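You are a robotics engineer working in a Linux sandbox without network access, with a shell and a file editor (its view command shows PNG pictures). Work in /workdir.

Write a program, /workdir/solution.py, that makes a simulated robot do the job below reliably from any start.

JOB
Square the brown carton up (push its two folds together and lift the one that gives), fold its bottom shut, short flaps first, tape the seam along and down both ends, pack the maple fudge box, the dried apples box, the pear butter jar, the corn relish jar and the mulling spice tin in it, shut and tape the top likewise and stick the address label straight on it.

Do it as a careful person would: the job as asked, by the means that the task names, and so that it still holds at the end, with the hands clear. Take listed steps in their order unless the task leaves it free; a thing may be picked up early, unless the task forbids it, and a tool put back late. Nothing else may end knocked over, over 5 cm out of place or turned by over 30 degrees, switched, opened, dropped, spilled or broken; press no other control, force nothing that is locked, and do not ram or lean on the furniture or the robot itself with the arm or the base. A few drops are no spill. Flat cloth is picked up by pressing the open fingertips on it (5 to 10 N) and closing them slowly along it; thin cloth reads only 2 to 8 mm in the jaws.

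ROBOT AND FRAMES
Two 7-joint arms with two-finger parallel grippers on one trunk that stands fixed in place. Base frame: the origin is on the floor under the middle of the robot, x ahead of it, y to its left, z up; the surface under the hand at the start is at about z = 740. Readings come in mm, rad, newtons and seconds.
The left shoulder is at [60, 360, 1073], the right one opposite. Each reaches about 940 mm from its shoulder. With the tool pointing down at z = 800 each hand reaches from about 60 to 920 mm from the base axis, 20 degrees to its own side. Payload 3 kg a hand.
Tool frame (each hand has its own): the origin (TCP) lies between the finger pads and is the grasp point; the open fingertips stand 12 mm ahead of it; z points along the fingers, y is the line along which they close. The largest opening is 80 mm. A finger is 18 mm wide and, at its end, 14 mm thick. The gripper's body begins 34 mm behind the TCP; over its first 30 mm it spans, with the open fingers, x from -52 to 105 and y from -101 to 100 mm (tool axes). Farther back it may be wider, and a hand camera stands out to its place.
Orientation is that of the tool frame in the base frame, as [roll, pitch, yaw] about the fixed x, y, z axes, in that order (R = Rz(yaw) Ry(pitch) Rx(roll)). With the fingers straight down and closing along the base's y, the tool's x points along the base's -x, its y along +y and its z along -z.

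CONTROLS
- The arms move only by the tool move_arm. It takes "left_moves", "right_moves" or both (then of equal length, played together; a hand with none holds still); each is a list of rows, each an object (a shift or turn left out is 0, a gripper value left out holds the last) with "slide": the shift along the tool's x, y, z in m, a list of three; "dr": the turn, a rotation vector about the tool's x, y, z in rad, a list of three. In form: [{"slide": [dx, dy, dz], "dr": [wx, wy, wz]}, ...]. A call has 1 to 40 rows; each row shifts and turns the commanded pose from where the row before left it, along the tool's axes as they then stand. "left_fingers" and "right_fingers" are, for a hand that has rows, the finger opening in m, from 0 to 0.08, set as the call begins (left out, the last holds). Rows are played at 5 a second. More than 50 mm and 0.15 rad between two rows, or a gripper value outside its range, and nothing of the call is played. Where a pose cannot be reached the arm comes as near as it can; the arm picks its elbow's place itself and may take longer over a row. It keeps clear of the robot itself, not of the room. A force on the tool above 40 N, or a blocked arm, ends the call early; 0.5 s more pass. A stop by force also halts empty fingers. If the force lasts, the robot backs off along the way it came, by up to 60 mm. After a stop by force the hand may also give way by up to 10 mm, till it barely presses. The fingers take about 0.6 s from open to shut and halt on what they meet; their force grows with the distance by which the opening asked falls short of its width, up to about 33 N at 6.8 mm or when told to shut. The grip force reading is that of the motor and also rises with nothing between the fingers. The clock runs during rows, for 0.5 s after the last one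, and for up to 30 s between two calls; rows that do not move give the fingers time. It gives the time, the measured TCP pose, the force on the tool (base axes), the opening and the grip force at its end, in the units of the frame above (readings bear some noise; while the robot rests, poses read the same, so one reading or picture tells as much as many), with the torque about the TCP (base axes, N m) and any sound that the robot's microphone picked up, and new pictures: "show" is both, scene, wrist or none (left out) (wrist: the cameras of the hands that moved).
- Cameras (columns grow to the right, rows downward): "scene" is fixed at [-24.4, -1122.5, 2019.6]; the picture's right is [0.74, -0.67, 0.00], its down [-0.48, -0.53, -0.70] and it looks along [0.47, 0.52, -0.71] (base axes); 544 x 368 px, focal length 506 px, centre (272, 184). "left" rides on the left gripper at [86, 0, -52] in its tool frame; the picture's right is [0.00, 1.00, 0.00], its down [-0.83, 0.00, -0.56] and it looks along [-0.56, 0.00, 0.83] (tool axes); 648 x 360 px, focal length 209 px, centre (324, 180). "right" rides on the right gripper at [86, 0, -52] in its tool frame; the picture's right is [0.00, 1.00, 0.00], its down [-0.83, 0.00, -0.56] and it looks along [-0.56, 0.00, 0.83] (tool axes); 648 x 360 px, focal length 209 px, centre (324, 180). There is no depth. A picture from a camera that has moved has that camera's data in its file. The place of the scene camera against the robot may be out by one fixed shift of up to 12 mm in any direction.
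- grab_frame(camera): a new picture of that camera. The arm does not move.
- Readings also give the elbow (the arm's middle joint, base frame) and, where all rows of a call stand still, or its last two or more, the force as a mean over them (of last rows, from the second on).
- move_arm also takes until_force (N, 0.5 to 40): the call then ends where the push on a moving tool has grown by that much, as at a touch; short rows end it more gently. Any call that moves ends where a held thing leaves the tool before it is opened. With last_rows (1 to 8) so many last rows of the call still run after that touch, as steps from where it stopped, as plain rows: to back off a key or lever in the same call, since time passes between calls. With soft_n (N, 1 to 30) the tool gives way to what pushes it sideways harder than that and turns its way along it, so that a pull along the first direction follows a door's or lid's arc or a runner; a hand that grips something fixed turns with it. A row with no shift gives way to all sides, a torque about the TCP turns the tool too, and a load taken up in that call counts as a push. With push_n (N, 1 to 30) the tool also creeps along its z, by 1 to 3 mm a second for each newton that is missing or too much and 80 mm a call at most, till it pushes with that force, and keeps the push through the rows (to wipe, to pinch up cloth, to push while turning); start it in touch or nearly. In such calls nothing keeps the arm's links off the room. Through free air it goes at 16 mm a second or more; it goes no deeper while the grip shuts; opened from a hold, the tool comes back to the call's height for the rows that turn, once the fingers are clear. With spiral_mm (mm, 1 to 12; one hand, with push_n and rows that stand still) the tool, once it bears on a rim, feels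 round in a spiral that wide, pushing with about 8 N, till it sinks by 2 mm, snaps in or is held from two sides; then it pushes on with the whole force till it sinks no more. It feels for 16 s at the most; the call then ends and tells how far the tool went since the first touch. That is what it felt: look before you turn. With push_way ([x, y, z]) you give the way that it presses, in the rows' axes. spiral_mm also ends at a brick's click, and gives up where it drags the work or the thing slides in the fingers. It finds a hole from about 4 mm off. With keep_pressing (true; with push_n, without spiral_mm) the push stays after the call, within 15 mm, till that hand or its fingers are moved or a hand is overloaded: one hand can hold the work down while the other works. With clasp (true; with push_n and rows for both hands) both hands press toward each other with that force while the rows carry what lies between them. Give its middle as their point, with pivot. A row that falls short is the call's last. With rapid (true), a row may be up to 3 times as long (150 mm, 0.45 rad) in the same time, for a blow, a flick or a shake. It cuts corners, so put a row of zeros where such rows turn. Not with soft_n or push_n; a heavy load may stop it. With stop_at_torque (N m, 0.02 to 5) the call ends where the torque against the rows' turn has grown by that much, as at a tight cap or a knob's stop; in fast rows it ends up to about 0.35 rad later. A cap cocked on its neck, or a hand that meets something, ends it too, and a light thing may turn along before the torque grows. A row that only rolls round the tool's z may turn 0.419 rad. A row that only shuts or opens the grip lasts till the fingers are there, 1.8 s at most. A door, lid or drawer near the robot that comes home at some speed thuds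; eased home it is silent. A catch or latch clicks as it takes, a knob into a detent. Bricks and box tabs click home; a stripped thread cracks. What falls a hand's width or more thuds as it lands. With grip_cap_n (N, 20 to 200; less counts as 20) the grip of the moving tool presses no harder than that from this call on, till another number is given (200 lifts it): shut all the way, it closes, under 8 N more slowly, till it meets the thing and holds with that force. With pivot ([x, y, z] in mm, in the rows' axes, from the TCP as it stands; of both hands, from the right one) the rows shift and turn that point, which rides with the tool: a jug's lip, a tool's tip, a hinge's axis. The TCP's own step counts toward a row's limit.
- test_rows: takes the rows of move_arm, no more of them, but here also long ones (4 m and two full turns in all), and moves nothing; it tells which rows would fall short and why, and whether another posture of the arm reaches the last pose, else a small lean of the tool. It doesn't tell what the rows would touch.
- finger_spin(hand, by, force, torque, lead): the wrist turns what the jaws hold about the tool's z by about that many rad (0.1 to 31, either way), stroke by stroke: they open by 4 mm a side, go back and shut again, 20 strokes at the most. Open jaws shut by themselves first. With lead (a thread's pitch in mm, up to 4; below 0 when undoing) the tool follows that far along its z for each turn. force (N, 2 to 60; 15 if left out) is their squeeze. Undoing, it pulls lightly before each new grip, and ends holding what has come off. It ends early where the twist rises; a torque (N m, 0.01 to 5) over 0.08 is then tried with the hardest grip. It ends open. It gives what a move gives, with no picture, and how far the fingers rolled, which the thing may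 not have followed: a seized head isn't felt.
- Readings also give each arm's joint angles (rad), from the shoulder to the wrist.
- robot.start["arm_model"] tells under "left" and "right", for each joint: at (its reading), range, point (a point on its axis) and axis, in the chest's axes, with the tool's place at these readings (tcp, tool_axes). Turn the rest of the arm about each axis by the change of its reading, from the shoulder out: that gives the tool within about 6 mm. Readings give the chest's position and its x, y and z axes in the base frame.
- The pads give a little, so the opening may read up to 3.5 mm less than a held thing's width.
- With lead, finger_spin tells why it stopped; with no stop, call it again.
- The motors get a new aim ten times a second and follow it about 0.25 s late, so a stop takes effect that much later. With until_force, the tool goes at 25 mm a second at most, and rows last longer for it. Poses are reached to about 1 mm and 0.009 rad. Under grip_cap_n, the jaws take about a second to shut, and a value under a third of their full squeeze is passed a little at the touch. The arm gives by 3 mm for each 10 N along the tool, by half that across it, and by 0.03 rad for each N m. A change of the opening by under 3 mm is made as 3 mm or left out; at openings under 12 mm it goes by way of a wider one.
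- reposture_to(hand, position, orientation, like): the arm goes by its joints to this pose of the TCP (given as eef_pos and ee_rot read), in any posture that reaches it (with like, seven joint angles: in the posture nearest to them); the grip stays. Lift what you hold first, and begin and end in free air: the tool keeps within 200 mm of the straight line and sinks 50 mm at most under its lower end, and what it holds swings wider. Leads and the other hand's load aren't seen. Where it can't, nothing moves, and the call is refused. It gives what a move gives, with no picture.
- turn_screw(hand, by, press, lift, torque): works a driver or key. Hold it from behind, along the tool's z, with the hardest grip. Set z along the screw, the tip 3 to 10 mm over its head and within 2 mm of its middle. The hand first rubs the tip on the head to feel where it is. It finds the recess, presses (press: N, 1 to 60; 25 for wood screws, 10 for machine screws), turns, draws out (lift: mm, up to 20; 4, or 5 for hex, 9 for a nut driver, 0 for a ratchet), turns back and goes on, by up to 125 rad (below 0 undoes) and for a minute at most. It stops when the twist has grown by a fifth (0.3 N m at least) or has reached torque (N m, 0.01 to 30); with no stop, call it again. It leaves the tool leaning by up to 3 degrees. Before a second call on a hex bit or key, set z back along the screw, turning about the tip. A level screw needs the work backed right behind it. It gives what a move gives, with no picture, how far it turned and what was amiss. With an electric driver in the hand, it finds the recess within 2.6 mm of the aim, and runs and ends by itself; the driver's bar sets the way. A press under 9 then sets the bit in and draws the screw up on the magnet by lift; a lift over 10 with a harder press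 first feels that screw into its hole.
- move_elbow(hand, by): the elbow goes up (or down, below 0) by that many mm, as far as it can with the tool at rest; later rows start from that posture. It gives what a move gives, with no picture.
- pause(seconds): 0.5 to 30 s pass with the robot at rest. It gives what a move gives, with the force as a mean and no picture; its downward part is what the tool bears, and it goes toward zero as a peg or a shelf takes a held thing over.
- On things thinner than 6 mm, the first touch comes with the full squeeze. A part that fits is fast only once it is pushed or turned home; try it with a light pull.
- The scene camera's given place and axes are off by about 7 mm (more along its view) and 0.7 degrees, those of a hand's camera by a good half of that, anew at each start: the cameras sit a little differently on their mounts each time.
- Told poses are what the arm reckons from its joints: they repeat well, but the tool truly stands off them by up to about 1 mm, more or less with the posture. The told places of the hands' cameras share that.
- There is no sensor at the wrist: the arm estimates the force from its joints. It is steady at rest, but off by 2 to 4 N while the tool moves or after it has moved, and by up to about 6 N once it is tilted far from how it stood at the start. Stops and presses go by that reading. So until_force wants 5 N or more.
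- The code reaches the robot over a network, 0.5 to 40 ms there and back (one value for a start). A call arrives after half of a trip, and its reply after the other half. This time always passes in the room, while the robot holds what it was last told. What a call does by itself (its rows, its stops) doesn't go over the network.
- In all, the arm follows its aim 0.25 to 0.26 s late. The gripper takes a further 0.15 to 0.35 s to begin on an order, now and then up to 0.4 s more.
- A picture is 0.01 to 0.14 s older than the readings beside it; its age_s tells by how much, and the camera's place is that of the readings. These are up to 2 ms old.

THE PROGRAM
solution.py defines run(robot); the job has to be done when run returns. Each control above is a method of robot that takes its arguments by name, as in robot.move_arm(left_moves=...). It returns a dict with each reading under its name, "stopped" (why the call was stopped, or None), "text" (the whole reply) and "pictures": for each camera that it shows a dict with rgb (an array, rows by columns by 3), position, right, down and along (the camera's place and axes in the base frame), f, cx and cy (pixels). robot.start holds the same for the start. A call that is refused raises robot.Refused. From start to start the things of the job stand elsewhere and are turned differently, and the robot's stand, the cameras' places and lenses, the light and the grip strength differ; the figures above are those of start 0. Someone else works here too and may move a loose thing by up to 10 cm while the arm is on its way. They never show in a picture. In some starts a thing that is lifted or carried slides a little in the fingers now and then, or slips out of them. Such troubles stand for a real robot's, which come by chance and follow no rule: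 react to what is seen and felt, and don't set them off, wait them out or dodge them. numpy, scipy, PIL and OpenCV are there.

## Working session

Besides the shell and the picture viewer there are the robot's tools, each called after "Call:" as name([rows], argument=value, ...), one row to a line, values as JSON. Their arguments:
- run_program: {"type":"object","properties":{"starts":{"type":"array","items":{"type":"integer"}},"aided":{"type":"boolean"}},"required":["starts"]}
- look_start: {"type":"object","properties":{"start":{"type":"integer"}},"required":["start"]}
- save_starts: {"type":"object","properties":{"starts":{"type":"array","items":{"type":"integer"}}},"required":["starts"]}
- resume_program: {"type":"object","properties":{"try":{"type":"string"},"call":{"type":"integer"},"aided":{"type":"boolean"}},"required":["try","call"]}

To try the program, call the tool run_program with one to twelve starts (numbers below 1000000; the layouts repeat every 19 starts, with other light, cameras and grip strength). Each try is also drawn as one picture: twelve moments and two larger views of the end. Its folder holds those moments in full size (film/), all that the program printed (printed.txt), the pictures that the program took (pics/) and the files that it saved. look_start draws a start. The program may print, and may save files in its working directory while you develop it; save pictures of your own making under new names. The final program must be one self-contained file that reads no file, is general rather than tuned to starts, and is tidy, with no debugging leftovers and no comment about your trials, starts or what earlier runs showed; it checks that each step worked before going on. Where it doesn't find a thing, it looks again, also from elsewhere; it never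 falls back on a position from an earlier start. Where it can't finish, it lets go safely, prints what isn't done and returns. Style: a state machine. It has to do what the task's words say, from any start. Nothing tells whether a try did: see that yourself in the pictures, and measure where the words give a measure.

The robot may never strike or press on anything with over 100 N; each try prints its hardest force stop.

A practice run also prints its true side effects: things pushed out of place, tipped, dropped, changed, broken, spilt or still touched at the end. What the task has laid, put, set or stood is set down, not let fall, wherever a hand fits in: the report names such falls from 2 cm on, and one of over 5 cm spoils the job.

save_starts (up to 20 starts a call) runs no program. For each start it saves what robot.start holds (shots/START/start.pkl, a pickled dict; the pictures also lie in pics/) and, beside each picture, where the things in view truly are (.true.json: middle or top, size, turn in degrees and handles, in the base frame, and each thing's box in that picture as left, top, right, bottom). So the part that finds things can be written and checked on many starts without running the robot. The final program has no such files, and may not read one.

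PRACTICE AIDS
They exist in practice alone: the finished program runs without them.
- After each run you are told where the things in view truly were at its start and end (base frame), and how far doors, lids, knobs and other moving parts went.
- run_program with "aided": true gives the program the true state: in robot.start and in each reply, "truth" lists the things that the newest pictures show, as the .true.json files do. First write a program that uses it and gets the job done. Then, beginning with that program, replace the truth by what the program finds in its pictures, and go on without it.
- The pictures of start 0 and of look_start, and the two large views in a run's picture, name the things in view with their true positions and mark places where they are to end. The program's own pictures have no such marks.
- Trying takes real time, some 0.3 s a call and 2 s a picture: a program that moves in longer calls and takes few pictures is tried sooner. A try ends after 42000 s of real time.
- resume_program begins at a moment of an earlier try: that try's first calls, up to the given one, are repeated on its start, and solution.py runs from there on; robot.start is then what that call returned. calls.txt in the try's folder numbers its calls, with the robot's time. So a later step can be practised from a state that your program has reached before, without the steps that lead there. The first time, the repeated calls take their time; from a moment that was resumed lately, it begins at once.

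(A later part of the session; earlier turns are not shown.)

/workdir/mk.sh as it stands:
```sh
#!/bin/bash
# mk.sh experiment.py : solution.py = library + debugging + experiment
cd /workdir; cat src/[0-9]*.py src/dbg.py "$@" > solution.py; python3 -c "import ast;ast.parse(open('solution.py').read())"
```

```bash
cd /workdir; ./mk.sh ex.py e1.py; tail -22 solution.py | cut -c1-160
```

```text
def leaning(inward,tilt,roll=0):
    """fingers pointing down and toward inward, camera below/outside; roll turns about the fingers"""
    return tilted(yaw_of(inward),tilt)@turn(EZ,roll)
TIP=(0,0,4)
def short_pose(B,top,end,d,h,tilt=55):
    return place(TIP,leaning(-end*B.R[:,0],tilt),B.at(end*(106.75-d),0,top-4+h))
B=level(645,-110,740,125); top=186.5
def stand(b):
    G=lambda z,t=3: Pose(B.at(19-36,74,z),turn(B.R[:,0],t)@down(yaw_of(B.R[:,0])+180-2))
    b.go(LEFT,G(285),step=15,swing=5); b.go(LEFT,G(258),G(251,0),step=4)
    b.grip(LEFT,30); b.go(LEFT,G(330,0))
def shorts(b,path):
    b.follow({LEFT:[short_pose(B,top,1,*p) for p in path],RIGHT:[short_pose(B,top,-1,*p) for p in path]},step=8)
def run(robot):
    b=start(robot)
    stand(b)
    b.follow({LEFT:[short_pose(B,top,1,-60,130,20),short_pose(B,top,1,-40,55)],RIGHT:[short_pose(B,top,-1,-60,130,20),short_pose(B,top,-1,-40,55)]},fingers={LEF
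    tell(b,'ready',LEFT,RIGHT,'scene'); where()
    for p in ((-10,55),(10,53),(22,46),(24,30),(24,15),(24,3)):
        shorts(b,[p]); tell(b,p,'scene'); say('    ',B.R.T@b.force(LEFT),B.R.T@b.force(RIGHT))
    where()
    shorts(b,[(24,30),(-30,70)]); tell(b,'off','scene',LEFT); where()
```

Call:
resume_program(try="026_start9", call=88, aided=true)

```text
start 9: the program ran to its end; ended at 158 s after 23 calls; force stops 0; side effects: none; picture: runs/029_start9/film.png
truly, at the start (base frame, mm): brown carton middle [727.0, -182.0, 742.0], turned -106.0 degrees; maple fudge box middle [707.0, 4.0, 758.0], turned 53.0 degrees; brown carton inside top [680.0, -169.0, 818.0], turned -106.0 degrees; dried apples box middle [704.0, 121.0, 762.0], turned 91.0 degrees; pear butter jar middle [726.0, 271.0, 763.0], turned 123.0 degrees; corn relish jar middle [620.0, 98.0, 763.0], turned -109.0 degrees; mulling spice tin middle [610.0, 195.0, 760.0], turned 166.0 degrees; address label middle [881.0, 99.0, 815.0], turned -112.0 degrees; brown carton back bottom flap middle [596.0, -301.0, 751.0], turned to 0.0 degrees (shut 90.0, open 0.0); brown carton back wall middle [687.0, -327.0, 751.0], turned to 178.0 degrees (shut 90.0, open 0.0); brown carton front bottom flap middle [637.0, -157.0, 742.0], turned to 0.0 degrees (shut 90.0, open 0.0); brown carton back top flap middle [777.0, -352.0, 751.0], turned to 0.0 degrees (shut 90.0, open 0.0); brown carton left bottom flap middle [649.0, -129.0, 748.0], turned to 0.0 degrees (shut 90.0, open 0.0); brown carton left wall middle [735.0, -153.0, 748.0], turned to 2.0 degrees (shut 90.0, open 0.0); label feeder middle [905.0, 89.0, 777.0], turned -112.0 degrees; brown carton front top flap middle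 [818.0, -208.0, 742.0], turned to 0.0 degrees (shut 90.0, open 0.0)
truly, at the end (base frame, mm): brown carton middle [581.0, -154.0, 871.0], turned -55.0 degrees; dried apples box middle [790.0, 370.0, 762.0], turned 180.0 degrees; pear butter jar middle [726.0, 271.0, 763.0], turned 123.0 degrees; corn relish jar middle [601.0, 371.0, 763.0], turned -89.0 degrees; mulling spice tin middle [610.0, 195.0, 760.0], turned 166.0 degrees; address label middle [881.0, 99.0, 815.0], turned -112.0 degrees; brown carton right bottom flap middle [689.0, -174.0, 946.0], turned to 53.3 degrees (shut 90.0, open 0.0); brown carton left bottom flap middle [601.0, -48.0, 946.0], turned to 52.7 degrees (shut 90.0, open 0.0); brown carton right wall middle [706.0, -199.0, 871.0], turned to 89.2 degrees (shut 90.0, open 0.0); brown carton left wall middle [584.0, -23.0, 871.0], turned to 89.2 degrees (shut 90.0, open 0.0); brown carton back bottom flap middle [709.0, -68.0, 965.0], turned to 0.1 degrees (shut 90.0, open 0.0); brown carton front bottom flap middle [581.0, -154.0, 965.0], turned to 0.3 degrees (shut 90.0, open 0.0); brown carton back wall middle [709.0, -68.0, 871.0], turned to 90.8 degrees (shut 90.0, open 0.0); brown carton right top flap middle [706.0, -199.0, 782.0], turned to -0.1 degrees (shut 90.0, open 0.0); leaflet middle [1085.0, -356.0, 873.0], turned -98.0 degrees; red tape gun middle [765.0, -576.0, 769.0], turned 21.0 degrees
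truly, parts that move: brown carton back bottom flap turns from 90 (shut) to 0 (open) degrees: 0 at the start, 0 to 0.1 on the way, 0.1 at the end; brown carton back wall turns from 90 (shut) to 0 (open) degrees: 178 at the start, 88.7 to 178 on the way, 90.8 at the end; brown carton front bottom flap turns from 90 (shut) to 0 (open) degrees: 0 at the start, -3.5 to 0.4 on the way, 0.3 at the end; brown carton back top flap turns from 90 (shut) to 0 (open) degrees: 0 at the start, 0 to 1 on the way, 0.6 at the end; brown carton left bottom flap turns from 90 (shut) to 0 (open) degrees: 0 at the start, 0 to 105.3 on the way, 52.7 at the end; brown carton left wall turns from 90 (shut) to 0 (open) degrees: 2 at the start, 2 to 91.3 on the way, 89.2 at the end; brown carton front top flap turns from 90 (shut) to 0 (open) degrees: 0 at the start, -0.5 to 0.8 on the way, -0 at the end; brown carton right bottom flap turns from 90 (shut) to 0 (open) degrees: -0.1 at the start, -0.1 to 106.5 on the way, 53.3 at the end
#8 ready [575, -136, 871] -57.0 90 fb=0 ft=0 kb=0 kt=1 kw=106 lb=0 lt=0 lw=73 rb=0 rt=0 rw=73
      fb[ 575 -136  927] rb[ 706 -203  923] lb[590 -24 923] kb[721 -91 927]
#10 (-10, 55) [580, -153, 872] -58.0 90 fb=0 kb=0 kt=1 kw=88 lb=3 lt=0 lw=91 rb=3 rt=0 rw=91
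     [ 0.6 -1.6 -0.8] [0.8 1.6 2.4]
#12 (10, 53) [582, -155, 871] -56.0 90 fb=0 kb=0 kt=0 kw=88 lb=20 lt=0 lw=91 rb=20 rt=0 rw=91
     [ 3.5 -2.7  0.7] [-3.1  2.3  1.7]
#14 (22, 46) [582, -155, 871] -56.0 90 fb=0 kb=0 kt=0 kw=88 lb=34 lt=0 lw=91 rb=34 rt=0 rw=91
     [ 3.2 -1.2  1.7] [-1.8  1.3  3. ]
#16 (24, 30) [582, -155, 871] -56.0 90 fb=0 kb=0 kt=0 kw=88 lb=51 lt=0 lw=91 rb=51 rt=0 rw=91
     [-1.1 -1.7  7.6] [1.5 1.4 9. ]
#18 (24, 15) [582, -155, 871] -56.0 90 fb=0 kb=0 kt=0 kw=88 lb=77 lt=0 lw=91 rb=79 rt=0 rw=91
     [-3.  -0.6  8.6] [4.5 2.1 9.5]
#20 (24, 3) [582, -155, 871] -56.0 90 fb=0 kb=0 kt=0 kw=88 lb=105 lt=0 lw=91 rb=106 rt=0 rw=91
     [-2.3 -1.8  7. ] [3.3 0.6 7.4]
      fb[ 582 -155  927] rb[ 704 -200  923] lb[585 -22 923] kb[707 -67 927]
#23 off [581, -154, 871] -55.0 90 fb=0 ft=0 kb=0 kt=0 kw=90 lb=52 lt=0 lw=89 rb=53 rt=0 rw=89
      fb[ 581 -154  927] rb[ 706 -199  923] lb[584 -23 923] kb[709 -68 927]
```

```bash
cd /workdir; cat mk.sh; cat src/10_geom.py; cat src/20_motion.py; cat src/dbg.py
```

```text
#!/bin/bash
# mk.sh experiment.py : solution.py = library + debugging + experiment
cd /workdir; cat src/[0-9]*.py src/dbg.py "$@" > solution.py; python3 -c "import ast;ast.parse(open('solution.py').read())"
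import math

import cv2
import numpy as np
from scipy import ndimage, optimize
from scipy.spatial.transform import Rotation

LEFT, RIGHT = "left", "right"
HANDS = (LEFT, RIGHT)
EX, EY, EZ = np.eye(3)


# ---------------------------------------------------------------- geometry

def vec(*values):
    return np.array(values, float)


def unit(v):
    v = np.asarray(v, float)
    return v / np.linalg.norm(v)


def turn(axis, degrees):
    """Rotation matrix about an axis."""
    return Rotation.from_rotvec(unit(axis) * math.radians(degrees)).as_matrix()


def heading(degrees):
    """Level unit vector at this yaw."""
    return vec(math.cos(math.radians(degrees)), math.sin(math.radians(degrees)), 0)


def yaw_of(v):
    return math.degrees(math.atan2(v[1], v[0]))


def wrap(degrees, period=360.0):
    return (degrees + period / 2) % period - period / 2


def axes(z, x=None, y=None):
    """Tool axes from the fingers' direction and a hint for x or y."""
    z = unit(z)
    if x is None:
        x = np.cross(y, z)
    x = np.asarray(x, float)
    x = unit(x - z * (x @ z))
    return np.column_stack([x, np.cross(z, x), z])


def down(yaw=0.0):
    """Fingers straight down, the camera looking toward this yaw."""
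    return axes(-EZ, -heading(yaw))


class Pose:
    """A rigid frame: origin p in mm and axes R."""

    def __init__(self, p=(0, 0, 0), R=np.eye(3)):
        self.p = np.array(p, float)
        self.R = np.array(R, float)

    def __matmul__(self, other):
        if isinstance(other, Pose):
            return Pose(self.p + self.R @ other.p, self.R @ other.R)
        return np.asarray(other, float) @ self.R.T + self.p

    def inv(self):
        return Pose(-self.R.T @ self.p, self.R.T)

    def at(self, *point):
        return self @ vec(*point)

    def moved(self, shift):
        return Pose(self.p + shift, self.R)

    def ahead(self, mm):
        return self.moved(self.R[:, 2] * mm)

    def raised(self, z):
        return Pose((self.p[0], self.p[1], z), self.R)

    def swung(self, centre, axis, degrees):
        R = turn(axis, degrees)
        return Pose(centre + R @ (self.p - centre), R @ self.R)

    def gap(self, other):
        """Distance in mm and angle in degrees to another pose."""
        angle = Rotation.from_matrix(self.R.T @ other.R).magnitude()
        return float(np.linalg.norm(self.p - other.p)), math.degrees(angle)

    def toward(self, other, share):
        rotvec = Rotation.from_matrix(self.R.T @ other.R).as_rotvec()
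        R = self.R @ Rotation.from_rotvec(rotvec * share).as_matrix()
        return Pose(self.p + (other.p - self.p) * share, R)

    @property
    def yaw(self):
        return yaw_of(self.R[:, 0])


def level(x, y, z, yaw):
    return Pose((x, y, z), turn(EZ, yaw))


class Chain:
    """Kinematics of one arm, from the model that the robot gives."""

    def __init__(self, model, chest):
        self.rest = np.array(model["at"])
        self.low, self.high = np.array(model["range"]).T
        self.points = chest @ np.array(model["point"])
        self.axes = np.array([unit(chest.R @ a) for a in model["axis"]])
        tool = Rotation.from_matrix(np.array(model["tool_axes"]).T).as_matrix()
        self.tool = chest @ Pose(model["tcp"], tool)

    def forward(self, q):
        """Tool pose, joint points and joint axes at these angles."""
        turns = Rotation.from_rotvec(self.axes * (q - self.rest)[:, None]).as_matrix()
        R, p = np.eye(3), np.zeros(3)
        points, joint_axes = np.empty((7, 3)), np.empty((7, 3))
        for i in range(7):
            points[i], joint_axes[i] = R @ self.points[i] + p, R @ self.axes[i]
            R = R @ turns[i]
            p = points[i] - R @ self.points[i]
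        return Pose(p, R) @ self.tool, points, joint_axes

    def solve(self, goal, q, margin=0.06, rounds=40):
        """Joint angles near q that reach the goal, or None."""
        q = np.array(q, float)
        low, high = self.low + margin, self.high - margin
        high[3], low[3] = self.high[3] - margin, 0.55
        for _ in range(rounds):
            tool, points, joint_axes = self.forward(q)
            twist = Rotation.from_matrix(goal.R @ tool.R.T).as_rotvec()
            error = np.r_[(goal.p - tool.p) / 300, twist]
            if np.abs(error).max() < 2e-3:
                return q
            J = np.vstack([np.cross(joint_axes, tool.p - points).T / 300, joint_axes.T])
            for _ in range(2):
                step = J.T @ np.linalg.solve(J @ J.T + 2e-3 * np.eye(6), error)
                J = J * ~(((q <= low) & (step < 0)) | ((q >= high) & (step > 0)))
            q = np.clip(q + step * min(1, 0.4 / max(np.abs(step).max(), 1e-9)), low, high)
        return None


# ---------------------------------------------------------------- motion

class Trouble(Exception):
    """A step did not work and the job cannot go on as planned."""


class Body:
    """The robot's two arms, moved along poses given in the base frame."""

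    def __init__(self, robot):
        self.robot = robot
        self.state = robot.start
        self.aim = {hand: self.pose(hand) for hand in HANDS}
        model = robot.start.get("arm_model") or ARM_MODEL
        chest = Pose(robot.start["chest position"])
        self.chain = {hand: Chain(model[hand], chest) for hand in HANDS}

    def pose(self, hand):
        R = Rotation.from_euler("xyz", self.state[hand + "_ee_rot"]).as_matrix()
        return Pose(self.state[hand + "_eef_pos"], R)

    def force(self, hand):
        return np.array(self.state[hand + "_contact_force"])

    def width(self, hand):
        return self.state[hand + "_width"]

    def joints(self, hand):
        return np.array(self.state[hand + "_joint angles"])

    def play(self, tracks, fingers=None, **options):
        """Plays one pose per row for each hand; tells whether all rows ran."""
        count = len(next(iter(tracks.values())))
        for first in range(0, count, 40):
            call = dict(options)
            for hand, poses in tracks.items():
                rows, last = [], self.aim[hand]
                for pose in poses[first:first + 40]:
                    step = last.inv() @ pose
                    rows.append({"slide": (step.p / 1000).tolist(),
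                                 "dr": Rotation.from_matrix(step.R).as_rotvec().tolist()})
                    last = pose
                call[hand + "_moves"] = rows
                self.aim[hand] = last
                if fingers and hand in fingers and first == 0:
                    call[hand + "_fingers"] = fingers[hand] / 1000
            self.state = self.robot.move_arm(**call)
            short = "short" in self.state["text"]
            log_call(self, tracks)
            if self.state["stopped"] or short:
                for hand in tracks:
                    self.aim[hand] = self.pose(hand)
                return False
        return True

    def follow(self, paths, step=30.0, swing=6.0, **options):
        """Moves hands through equally many waypoints, at most step mm a row."""
        tracks = {hand: [] for hand in paths}
        last = {hand: self.aim[hand] for hand in paths}
        for waypoints in zip(*paths.values()):
            gaps = [last[hand].gap(pose) for hand, pose in zip(paths, waypoints)]
            rows = max(1, *(math.ceil(max(mm / step, deg / swing) - 1e-6) for mm, deg in gaps))
            for hand, pose in zip(paths, waypoints):
                tracks[hand] += [last[hand].toward(pose, (i + 1) / rows) for i in range(rows)]
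                last[hand] = pose
        return self.play(tracks, **options)

    def go(self, hand, *poses, opening=None, **options):
        fingers = None if opening is None else {hand: opening}
        return self.follow({hand: poses}, fingers=fingers, **options)

    def grip(self, hand, opening, rows=3, **options):
        self.play({hand: [self.aim[hand]] * rows}, {hand: opening}, **options)
        return self.width(hand)

    def picture(self, camera):
        reply = self.robot.grab_frame(camera=camera)
        log_picture(self, reply, camera)
        return reply["pictures"][camera]


# ---------------------------------------------------------------- debugging
ARM_MODEL = {'left': {'at': [0.31067, 0.21049, 0.08116, 1.94622, -0.02042, 0.98646, 0.40038], 'range': [[-2.86234, 2.86234], [-1.72788, 1.72788], [-2.86234, 2.86234], [0.10472, 3.03687], [-2.86234, 2.86234], [-0.57596, 3.12414], [-3.64774, 2.07694]], 'point': [[60.0, 360.0, 0.0], [60.0, 360.0, 0.0], [122.9, 339.8, 309.0], [197.4, 308.9, 291.8], [534.7, 167.6, 148.5], [534.7, 167.6, 148.5], [615.6, 133.3, 41.5]], 'axis': [[0.0, 0.0, -1.0], [0.3056, 0.9521, 0.0], [-0.199, 0.0639, -0.9779], [0.3801, 0.9248, -0.0169], [-0.7675, 0.3255, 0.5523], [0.3905, 0.9206, 0.0001], [0.0007, -0.0004, 1.0]], 'slides': [False, False, False, False, False, False, False], 'tcp': [615.6, 133.4, -58.5], 'tool_axes': [[-1.0, 0.0008, 0.0007], [0.0008, 1.0, 0.0004], [-0.0007, 0.0004, -1.0]]}, 'right': {'at': [-0.13107, -0.07645, 0.02286, 2.289, 0.00262, 0.92904, -0.10856], 'range': [[-2.86234, 2.86234], [-1.72788, 1.72788], [-2.86234, 2.86234], [0.10472, 3.03687], [-2.86234, 2.86234], [-0.57596, 3.12414], [-3.64774, 2.07694]], 'point': [[60.0, -360.0, 0.0], [60.0, -360.0, 0.0], [36.1, -356.8, 315.1], [117.8, -365.7, 321.4], [472.7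, -404.6, 157.6], [472.7, -404.6, 157.6], [560.2, -414.2, 50.6]], 'axis': [[0.0, 0.0, 1.0], [0.1308, 0.9914, 0.0], [-0.0757, 0.01, 0.9971], [0.1081, 0.9941, -0.0017], [0.7963, -0.0876, -0.5985], [0.1096, 0.994, 0.0003], [0.0002, 0.0003, -1.0]], 'slides': [False, False, False, False, False, False, False], 'tcp': [560.2, -414.2, -49.4], 'tool_axes': [[-1.0, 0.0012, -0.0002], [0.0012, 1.0, 0.0003], [0.0002, 0.0003, -1.0]]}}
np.set_printoptions(precision=1, suppress=True, linewidth=200)
TRUTH = {}
NCALL = [0]
def log(*a):
    with open("log.txt", "a") as f: print(*a, file=f)
def say(*a):
    log(*a); print(*a)
def log_call(b, tracks):
    s = b.state; NCALL[0] += 1
    out = "  #%d t=%.0f" % (NCALL[0], s["time_s"])
    for h in tracks:
        e = b.pose(h).p - b.aim[h].p
        out += " %s%s e%s/%.1f F%s w%.1f" % (h[0].upper(), np.round(b.pose(h).p).astype(int), e, b.pose(h).gap(b.aim[h])[1], b.force(h), b.width(h))
    known = ("time_s", "left_", "right_", "chest", "left joints", "right joints")
    extra = [l for l in s["text"].split("\n") if not l.startswith(known)]
    extra = " | ".join(l for l in extra if not l.startswith("stops so far"))[:230]
    log(out, extra)
    if extra and "as much as was asked" not in extra: print(out, extra)
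    for t in s.get("truth", []): TRUTH[t["name"]] = t
def log_picture(b, reply, camera):
    NCALL[0] += 1
    log("  #%d picture %s" % (NCALL[0], camera))
    for t in reply.get("truth", []): TRUTH[t["name"]] = t
    b.seen = {t["name"]: t for t in reply.get("truth", [])}
def short(n):
    w = n.split()[2:]
    return ("k" if w[0] == "back" else w[0][0]) + w[1][0]
def tell(b, tag, *cams):
    seen = {}
    for cam in cams or ("scene",):
        b.picture(cam); seen.update(b.seen)
    c = seen.get("brown carton", {})
    say("#%d" % NCALL[0], tag, [int(v) for v in c.get("centre", [])], c.get("yaw"), c.get("tilt"), " ".join(sorted("%s=%d" % (short(n), t["now"]) for n, t in seen.items() if "now" in t)))
```

```bash
cd /workdir; cat ex.py; echo ------; cat e1.py; echo ------; cat fake.py; echo -----; cat /tmp/t.py; cat off.py; cat strip.py; cat dev.py
```

```text
def tp(name):
    t=TRUTH[name]; return level(*t['centre'],t['yaw'])
def tilted(yaw,tilt):
    """camera looks toward yaw, fingers tilted toward yaw by tilt"""
    return turn(np.cross(heading(yaw),EZ),tilt)@down(yaw)
def shift_item(b,h,name,to,yaw=None):
    it=tp(name); y=wrap(it.yaw,180) if 'box' in name else -20
    g=Pose(it.p+vec(0,0,5),down(y))
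    b.go(h,g.raised(900),g,opening=80); b.grip(h,0,grip_cap_n=20)
    t=Pose((*to,g.p[2]+1),down(0))
    b.go(h,g.raised(880),t.raised(880),t); b.grip(h,80,grip_cap_n=200); b.go(h,t.raised(900))
def start(robot):
    b=Body(robot)
    for t in robot.start.get('truth',[]): TRUTH[t['name']]=t
    return b
CAMR=np.column_stack([[0,1,0],unit([-.827,0,-.563]),unit([-.563,0,.827])])
def lookat(cam,target,dn):
    al=unit(vec(*target)-cam); dn=vec(*dn); dn=unit(dn-al*(dn@al)); rt=np.cross(dn,al)
    R=np.column_stack([rt,dn,al])@CAMR.T
    return Pose(vec(*cam)-R@vec(86,0,-52),R)
ROLLER=vec(235,-33,0)
GRIP=Pose((48,0,0),down(0))
def gun_at(c,s,lean):
    s=unit(s); u=-EZ*math.cos(math.radians(lean))-s*math.sin(math.radians(lean)); w=np.cross(EZ,s)
    R=np.column_stack([u,np.cross(w,u),w])
    return Pose(vec(*c)-R@ROLLER,R)@GRIP
def gun_pose():
    t=TRUTH['red tape gun']; return level(*t['handles'][0],t['yaw'])
def show_gun(b,cam):
    b.picture(cam); t=b.seen.get('red tape gun')
    say('#%d gun'%NCALL[0],t and (t['centre'],t['yaw'],t['tilt'],t['handles']), t and (b.pose(RIGHT).inv()@vec(*t['centre']),b.pose(RIGHT).inv()@vec(*t['handles'][0])),b.width(RIGHT),[n for n in b.seen if 'tape' in n])
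def drag(b,to):
    c=tp('brown carton'); G=Pose((110,0,0),down(90))
    g=(c@G); t=to@G
    b.go(RIGHT,g.raised(900),g.raised(775),opening=80)
    b.go(RIGHT,g.raised(757),step=4)
    b.go(RIGHT,t.raised(757),step=12,swing=3)
    b.go(RIGHT,t.raised(800))
def place(point,R,at):
    return Pose(vec(*at)-R@vec(*point),R)
def where(tag=''):
    say('     ',' '.join('%s%s'%(short(n),np.array(t['pivot']).astype(int)) for n,t in TRUTH.items() if 'pivot' in t and 'bottom' in n))
def leaning(inward,tilt,roll=0):
    """fingers pointing down and toward inward, camera below/outside; roll turns about the fingers"""
    return tilted(yaw_of(inward),tilt)@turn(EZ,roll)
TIP=(0,0,4)
def short_pose(B,top,end,d,h,tilt=55):
    return place(TIP,leaning(-end*B.R[:,0],tilt),B.at(end*(106.75-d),0,top-4+h))
------
B=level(645,-110,740,125); top=186.5
def stand(b):
    G=lambda z,t=3: Pose(B.at(19-36,74,z),turn(B.R[:,0],t)@down(yaw_of(B.R[:,0])+180-2))
    b.go(LEFT,G(285),step=15,swing=5); b.go(LEFT,G(258),G(251,0),step=4)
    b.grip(LEFT,30); b.go(LEFT,G(330,0))
def shorts(b,path):
    b.follow({LEFT:[short_pose(B,top,1,*p) for p in path],RIGHT:[short_pose(B,top,-1,*p) for p in path]},step=8)
def run(robot):
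    b=start(robot)
    stand(b)
    b.follow({LEFT:[short_pose(B,top,1,-60,130,20),short_pose(B,top,1,-40,55)],RIGHT:[short_pose(B,top,-1,-60,130,20),short_pose(B,top,-1,-40,55)]},fingers={LEFT:40,RIGHT:40})
    tell(b,'ready',LEFT,RIGHT,'scene'); where()
    for p in ((-10,55),(10,53),(22,46),(24,30),(24,15),(24,3)):
        shorts(b,[p]); tell(b,p,'scene'); say('    ',B.R.T@b.force(LEFT),B.R.T@b.force(RIGHT))
    where()
    shorts(b,[(24,30),(-30,70)]); tell(b,'off','scene',LEFT); where()
------
"""offline stand-in for the robot: traces the rows by IK, tells reach and clearances"""
exec(open('/workdir/off.py').read())
import itertools
def _parts(w):
    h=w/2
    return [((-10,h,-12),(10,h+15,12)),((-10,-h-15,-12),(10,-h,12)),((-10,h,-37),(10,h+26,-12)),((-10,-h-26,-37),(10,-h,-12)),
      ((-17,-102,-58),(17,102,-37)),((-25,-102,-80),(25,102,-58)),((-31,-102,-102),(31,102,-80)),((-52,-15,-82),(-28,15,-48)),((75,-16,-88),(112,16,-52)),((30,-16,-106),(100,16,-80))]
PN=['tip','tip','fing','fing','body1','body2','body3','black','cam','bracket']
def _pts(lo,hi,s=9):
    ax=[np.linspace(a,b,max(2,int((b-a)/s)+1)) for a,b in zip(lo,hi)]
    g=np.array(list(itertools.product(*ax))); on=((g==lo)|(g==hi)).any(1); return g[on]
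_C={}
def hand_pts(w):
    w=round(w)
    if w not in _C:
        ps=[_pts(np.array(a,float),np.array(b,float)) for a,b in _parts(w)]
        _C[w]=(np.vstack(ps),np.concatenate([[n]*len(p) for n,p in zip(PN,ps)]))
    return _C[w]
def boxd(P,lo,hi):
    d=np.maximum(np.array(lo)-P,P-np.array(hi)); return np.linalg.norm(np.maximum(d,0),axis=1)+np.minimum(d.max(1),0)
def balls(h,q):
    T,pt,ax=CH[h].forward(q); out=[]
    for z in (-140,-170,-205,-235): out.append((T.at(0,0,z),46 if z>-150 else 52,'wrist'))
    out.append((pt[5],62,'j6'))
    el=pt[3]
    for s in np.linspace(0.15,1,7): out.append((pt[5]+(el-pt[5])*s,58+12*s,'fore'))
    for s in np.linspace(0.2,1,4): out.append((el+(pt[0]-el)*s,72,'upper'))
    return out
class Fake:
    Refused=Exception
    def __init__(s,q=None,w=(80,80)):
        s.q=dict(q or Q0); s.w=dict(zip(HANDS,w)); s.cmd={h:CH[h].forward(s.q[h])[0] for h in HANDS}; s.n=0; s.t=0
        s.obst={}; s.held={}; s.tag=''; s.limit=12
        s.start=dict(s.reply(),arm_model=S0['arm_model']); s.start['chest position']=S0['chest position']
    def reply(s):
        r={'stopped':None,'text':'','time_s':s.t,'pictures':{c:None for c in ('left','right','scene')}}
        for h in HANDS:
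            r[h+'_eef_pos']=s.cmd[h].p; r[h+'_ee_rot']=Rotation.from_matrix(s.cmd[h].R).as_euler('xyz'); r[h+'_contact_force']=np.zeros(3); r[h+'_width']=s.w[h]; r[h+'_joint angles']=s.q[h]
        return r
    def check(s,worst):
        def note(k,d): worst[k]=min(worst.get(k,1e9),d)
        W={}; Bl={h:balls(h,s.q[h]) for h in HANDS}
        for h in HANDS:
            p,n=hand_pts(s.w[h]); 
            if h in s.held: p=np.vstack([p,s.held[h]]); n=np.concatenate([n,['held']*len(s.held[h])])
            W[h]=(s.cmd[h]@p,n)
        for h,o in ((LEFT,RIGHT),(RIGHT,LEFT)):
            P,n=W[h]; Q=s.cmd[o].inv()@P
            if np.linalg.norm(s.cmd[h].p-s.cmd[o].p)<600:
                for (lo,hi),m in zip(_parts(s.w[o]),PN):
                    d=boxd(Q,lo,hi); i=d.argmin(); note('%s%s-%s%s'%(h[0].upper(),n[i],o[0].upper(),m),d[i])
            for c,r,m in Bl[o]:
                d=np.linalg.norm(P-c,axis=1)-r; i=d.argmin(); note('%s%s-%s%s'%(h[0].upper(),n[i],o[0].upper(),m),d[i])
            for name,(F,lo,hi) in s.obst.items():
                k=~np.isin(n,['tip']); d=boxd(F.inv()@P[k],lo,hi); i=d.argmin(); note('%s%s-%s'%(h[0].upper(),n[k][i],name),d[i])
                for c,r,m in Bl[h]: note('%s%s-%s'%(h[0].upper(),m,name),boxd((F.inv()@c)[None],lo,hi)[0]-r)
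        for c,r,m in Bl[LEFT]:
            for c2,r2,m2 in Bl[RIGHT]: note('L%s-R%s'%(m,m2),np.linalg.norm(c-c2)-r-r2)
    def move_arm(s,**k):
        s.n+=1; worst={}; fails=[]
        n=len(k.get('left_moves') or k.get('right_moves'))
        for h in HANDS:
            if h+'_fingers' in k: s.w[h]=k[h+'_fingers']*1000
        for i in range(n):
            for h in HANDS:
                if h+'_moves' in k:
                    r=k[h+'_moves'][i]; s.cmd[h]=s.cmd[h]@Pose(np.array(r['slide'])*1000,Rotation.from_rotvec(r['dr']).as_matrix())
                    q=CH[h].solve(s.cmd[h],s.q[h])
                    if q is None: fails.append(h[0].upper()+str(i))
                    else: s.q[h]=q
            s.check(worst)
        s.t+=n*0.2+0.5
        bad=sorted((d,k) for k,d in worst.items() if d<s.limit)[:5]
        print(s.n,s.tag,' '.join('%s%s'%(h[0].upper(),np.degrees(s.q[h]).round().astype(int).tolist()) for h in HANDS if h+'_moves' in k).replace(', ',' '),('UNREACH %s..%s/%d'%(fails[0],fails[-1],n)) if fails else '',' '.join('%s:%d'%(k,d) for d,k in bad))
        return s.reply()
    def grab_frame(s,camera): return s.reply()
    def pause(s,seconds): return s.reply()
def log_call(*a): pass
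def log_picture(*a): pass
def tell(*a): pass
def where(*a): pass
def say(*a): pass
TABLE=(Pose(),(540,-1000,700),(1200,450,740))
-----
exec(open('/workdir/fake.py').read()); exec(open('/workdir/e1.py').read())
qr=trace(RIGHT,[Pose((600,-500,1000),down(90))])
f=Fake({LEFT:np.radians([42.9,29.1,1.9,83.7,-0.7,67.2,-43.6]),RIGHT:qr},(3,60)); f.obst={'table':TABLE}
b=start(f); stand(b)
f.obst['flapR']=(B,(-102,73,186),(102,77,261)); f.obst['flapL']=(B,(-102,-77,186),(102,-73,261)); f.obst['box']=(B,(-108,-78,0),(108,78,186))
stand=lambda b:0
run(f) if not f.start.update(f.reply()) else 0
import glob,pickle
for f in sorted(glob.glob('/workdir/src/[0-9]*.py'))+['/workdir/src/dbg.py']: exec(compile(open(f).read(),f,'exec'))
S0=pickle.load(open('/workdir/shots/0/start.pkl','rb'))
CH={h:Chain(S0['arm_model'][h],Pose(S0['chest position'])) for h in HANDS}
Q0={h:np.array(S0[h+'_joint angles']) for h in HANDS}
def reach(h,pose,tries=4):
    rng=np.random.default_rng(0)
    for k in range(tries):
        q=CH[h].solve(pose,Q0[h]+(rng.normal(size=7)*0.7 if k else 0),rounds=60)
        if q is not None: return q
exec(open('/workdir/ex.py').read())
def trace(h,poses,q=None,show=True):
    q=Q0[h] if q is None else q
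    last=CH[h].forward(q)[0]
    for P in poses:
        mm,dg=last.gap(P); n=max(1,int(max(mm/30,dg/6))+1)
        for i in range(n):
            r=CH[h].solve(last.toward(P,(i+1)/n),q)
            if r is None: print('fail',i,n,np.degrees(q).round()); return None
            q=r
        last=P
        if show: print(P.p.round(),np.degrees(q).round(),'elbow',CH[h].forward(q)[1][3].round(),'wrist',CH[h].forward(q)[1][5].round())
    return q
#!/usr/bin/env python3
# strip.py run cam n scale cols [crop] [rot]
import sys,glob
from PIL import Image
run,cam,n,sc,cols=sys.argv[1],sys.argv[2],sys.argv[3],float(sys.argv[4]),int(sys.argv[5])
d=sorted(glob.glob(f'/workdir/runs/{run}*'))[-1]
fs=sorted(glob.glob(f'{d}/pics/*{cam}.png'),key=lambda f:(int(f.split('/')[-1].split('_')[0]),f))
if ':' in n: a,b=n.split(':'); fs=fs[int(a) if a else None:int(b) if b else None]
elif ',' in n: fs=[fs[int(k)] for k in n.split(',') if k]
else: fs=fs[-int(n):]
ims=[]
from PIL import ImageDraw
for f in fs:
    im=Image.open(f).convert('RGB')
    if len(sys.argv)>6 and sys.argv[6]!='-': im=im.crop(tuple(map(int,sys.argv[6].split(','))))
    if len(sys.argv)>7: im=im.rotate(180)
    im=im.resize((int(im.width*sc),int(im.height*sc)),Image.LANCZOS); ImageDraw.Draw(im).text((3,3),f.split('/')[-1][:-4],fill=(0,0,255)); ims.append(im)
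w=max(i.width for i in ims); h=max(i.height for i in ims)
W=Image.new('RGB',(w*min(cols,len(ims)),h*((len(ims)+cols-1)//cols)))
for j,i in enumerate(ims): W.paste(i,((j%cols)*w,(j//cols)*h))
W.save('/workdir/v/a.png'); print(W.size)
import numpy as np, json, pickle, cv2, glob, os
from PIL import Image
A=np.array
def loadpic(path):
    d=json.load(open(path[:-4]+'.json'))
    for k in ('position','right','down','along'): d[k]=A(d[k],float)
    d['rgb']=A(Image.open(path).convert('RGB')); return d
def proj(c,P):
    d=A(P,float)-c['position']; z=d@c['along']
    return np.stack([c['cx']+c['f']*(d@c['right'])/z, c['cy']+c['f']*(d@c['down'])/z],-1)
def ray(c,u,v): return c['along']+(u-c['cx'])/c['f']*c['right']+(v-c['cy'])/c['f']*c['down']
def onz(c,u,v,z):
    r=ray(c,u,v); return c['position']+r*(z-c['position'][2])/r[2]
def topdown(c,z,x0,x1,y0,y1,res):
    """picture with x up and y to the left"""
    xs=np.arange(x1,x0,-res); ys=np.arange(y1,y0,-res)
    X,Y=np.meshgrid(xs,ys,indexing='ij'); P=np.stack([X,Y,np.full_like(X,z,dtype=float)],-1)
    uv=proj(c,P).astype(np.float32)-0.5
    ok=((P-c['position'])@c['along'])>1
    im=cv2.remap(c['rgb'],uv[...,0],uv[...,1],cv2.INTER_CUBIC); im[~ok]=0
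    return im
def grid(im,x1,y1,res,step=100):
    im=im.copy()
    for x in range(-2000,2000,step):
        r=int((x1-x)/res)
        if 0<=r<im.shape[0]: cv2.line(im,(0,r),(im.shape[1],r),(0,255,255),1); cv2.putText(im,str(x),(2,r-2),0,0.4,(0,0,255),1)
        c=int((y1-x)/res)
        if 0<=c<im.shape[1]: cv2.line(im,(c,0),(c,im.shape[0]),(0,255,255),1); cv2.putText(im,str(x),(c+2,12),0,0.4,(0,0,255),1)
    return im
def truth0(i):
    d={}
    for c in ['scene','right','left']:
        for t in json.load(open(f'shots/{i}/pics/000_{c}.true.json'))['things']: d[t['name']]=t
    return d
```

```bash
cd /workdir; ls runs | tail -5; ls runs/029_start9 runs/029_start9/pics | head -60; tail -12 runs/029_start9/calls.txt | cut -c1-200; python3 -c "
import json
d=json.load(open('shots/0/pics/000_scene.true.json'))
for t in d['things']: print(t)
print([k for k in d if k!='things'])"
```

```text
025_start9
026_start9
027_start9
028_start9
029_start9
runs/029_start9:
calls.txt
film
film.png
log.txt
pics
printed.txt
solution.py

runs/029_start9/pics:
118_scene.json
118_scene.png
125_left.json
125_left.png
126_right.json
126_right.png
127_scene.json
127_scene.png
129_scene.json
129_scene.png
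131_scene.json
131_scene.png
133_scene.json
133_scene.png
135_scene.json
135_scene.png
137_scene.json
137_scene.png
139_scene.json
139_scene.png
141_scene.json
141_scene.png
142_left.json
142_left.png
100 150.9 s grab_frame
101 151.9 s move_arm
102 151.9 s grab_frame
103 153.1 s move_arm
104 153.1 s grab_frame
105 154.1 s move_arm
106 154.1 s grab_frame
107 155.1 s move_arm
108 155.1 s grab_frame
109 158.2 s move_arm
110 158.3 s grab_frame
111 158.3 s grab_frame
{'name': 'brown carton', 'centre': [713.0, -334.0, 742.0], 'size': [210.0, 111.0, 4.0], 'yaw': -105.0, 'tilt': 0, 'foot_top_z': [740.0, 743.0]}
{'name': 'maple fudge box', 'centre': [730.0, -41.0, 758.0], 'size': [85.0, 48.0, 36.0], 'yaw': -6.0, 'tilt': 0, 'foot_top_z': [740.0, 776.0]}
{'name': 'brown carton inside', 'top': [665.0, -321.0, 818.0], 'size': [198.0, 138.0], 'yaw': -105.0}
{'name': 'dried apples box', 'centre': [689.0, 59.0, 762.0], 'size': [75.0, 50.0, 44.0], 'yaw': -91.0, 'tilt': 0, 'foot_top_z': [740.0, 784.0], 'box': [191, 154, 210, 175]}
{'name': 'pear butter jar', 'centre': [617.0, -113.0, 763.0], 'size': [48.0, 48.0, 47.0], 'yaw': -144.0, 'tilt': 0, 'foot_top_z': [740.0, 787.0], 'box': [208, 188, 223, 207]}
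{'name': 'corn relish jar', 'centre': [612.0, 47.0, 763.0], 'size': [48.0, 48.0, 47.0], 'yaw': -121.0, 'tilt': 0, 'foot_top_z': [740.0, 787.0], 'box': [180, 164, 195, 182]}
{'name': 'mulling spice tin', 'centre': [671.0, 160.0, 760.0], 'size': [54.0, 54.0, 40.0], 'yaw': -81.0, 'tilt': 0, 'foot_top_z': [740.0, 780.0], 'box': [175, 145, 190, 159]}
{'name': 'address label', 'centre': [887.0, -43.0, 815.0], 'size': [76.0, 114.0, 0.0], 'yaw': -117.0, 'tilt': 0, 'foot_top_z': [814.0, 816.0]}
{'name': 'brown carton back bottom flap', 'centre': [584.0, -455.0, 751.0], 'handles': [[547.0, -480.0, 751.0]], 'moves': 'turns', 'axis': [-0.26, -0.97, 0.0], 'pivot': [621.0, -464.0, 751.0], 'now': 0.0, 'shut_open': [90.0, 0.0], 'box': [250, 239, 303, 299]}
{'name': 'brown carton back wall', 'centre': [675.0, -479.0, 751.0], 'moves': 'turns', 'axis': [-0.97, 0.26, 0.0], 'pivot': [648.0, -580.0, 749.0], 'now': 178.0, 'shut_open': [90.0, 0.0], 'box': [271, 226, 337, 289]}
{'name': 'brown carton front bottom flap', 'centre': [623.0, -310.0, 742.0], 'handles': [[603.0, -269.0, 742.0]], 'moves': 'turns', 'axis': [0.26, 0.97, 0.0], 'pivot': [660.0, -320.0, 742.0], 'now': 0.0, 'shut_open': [90.0, 0.0], 'box': [231, 217, 271, 262]}
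{'name': 'brown carton left bottom flap', 'centre': [634.0, -282.0, 748.0], 'handles': [[599.0, -297.0, 749.0]], 'moves': 'turns', 'axis': [-0.26, -0.97, 0.03], 'pivot': [671.0, -291.0, 748.0], 'now': 0.0, 'shut_open': [90.0, 0.0], 'box': [232, 208, 272, 246]}
{'name': 'brown carton left wall', 'centre': [721.0, -305.0, 748.0], 'moves': 'turns', 'axis': [-0.97, 0.26, 0.0], 'pivot': [702.0, -377.0, 749.0], 'now': 2.0, 'shut_open': [90.0, 0.0], 'box': [252, 203, 301, 237]}
{'name': 'brown carton back top flap', 'centre': [766.0, -503.0, 751.0], 'handles': [[795.0, -510.0, 751.0]], 'moves': 'turns', 'axis': [0.26, 0.97, 0.0], 'pivot': [729.0, -493.0, 751.0], 'now': 0.0, 'shut_open': [90.0, 0.0], 'box': [303, 218, 357, 273]}
{'name': 'brown carton front top flap', 'centre': [804.0, -358.0, 742.0], 'handles': [[833.0, -365.0, 742.0]], 'moves': 'turns', 'axis': [-0.26, -0.97, 0.0], 'pivot': [767.0, -348.0, 742.0], 'now': 0.0, 'shut_open': [90.0, 0.0]}
{'name': 'brown carton left top flap', 'centre': [808.0, -328.0, 748.0], 'handles': [[837.0, -335.0, 748.0]], 'moves': 'turns', 'axis': [0.26, 0.97, -0.03], 'pivot': [771.0, -318.0, 748.0], 'now': 0.0, 'shut_open': [90.0, 0.0], 'box': [290, 190, 321, 226]}
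['time_s']
```

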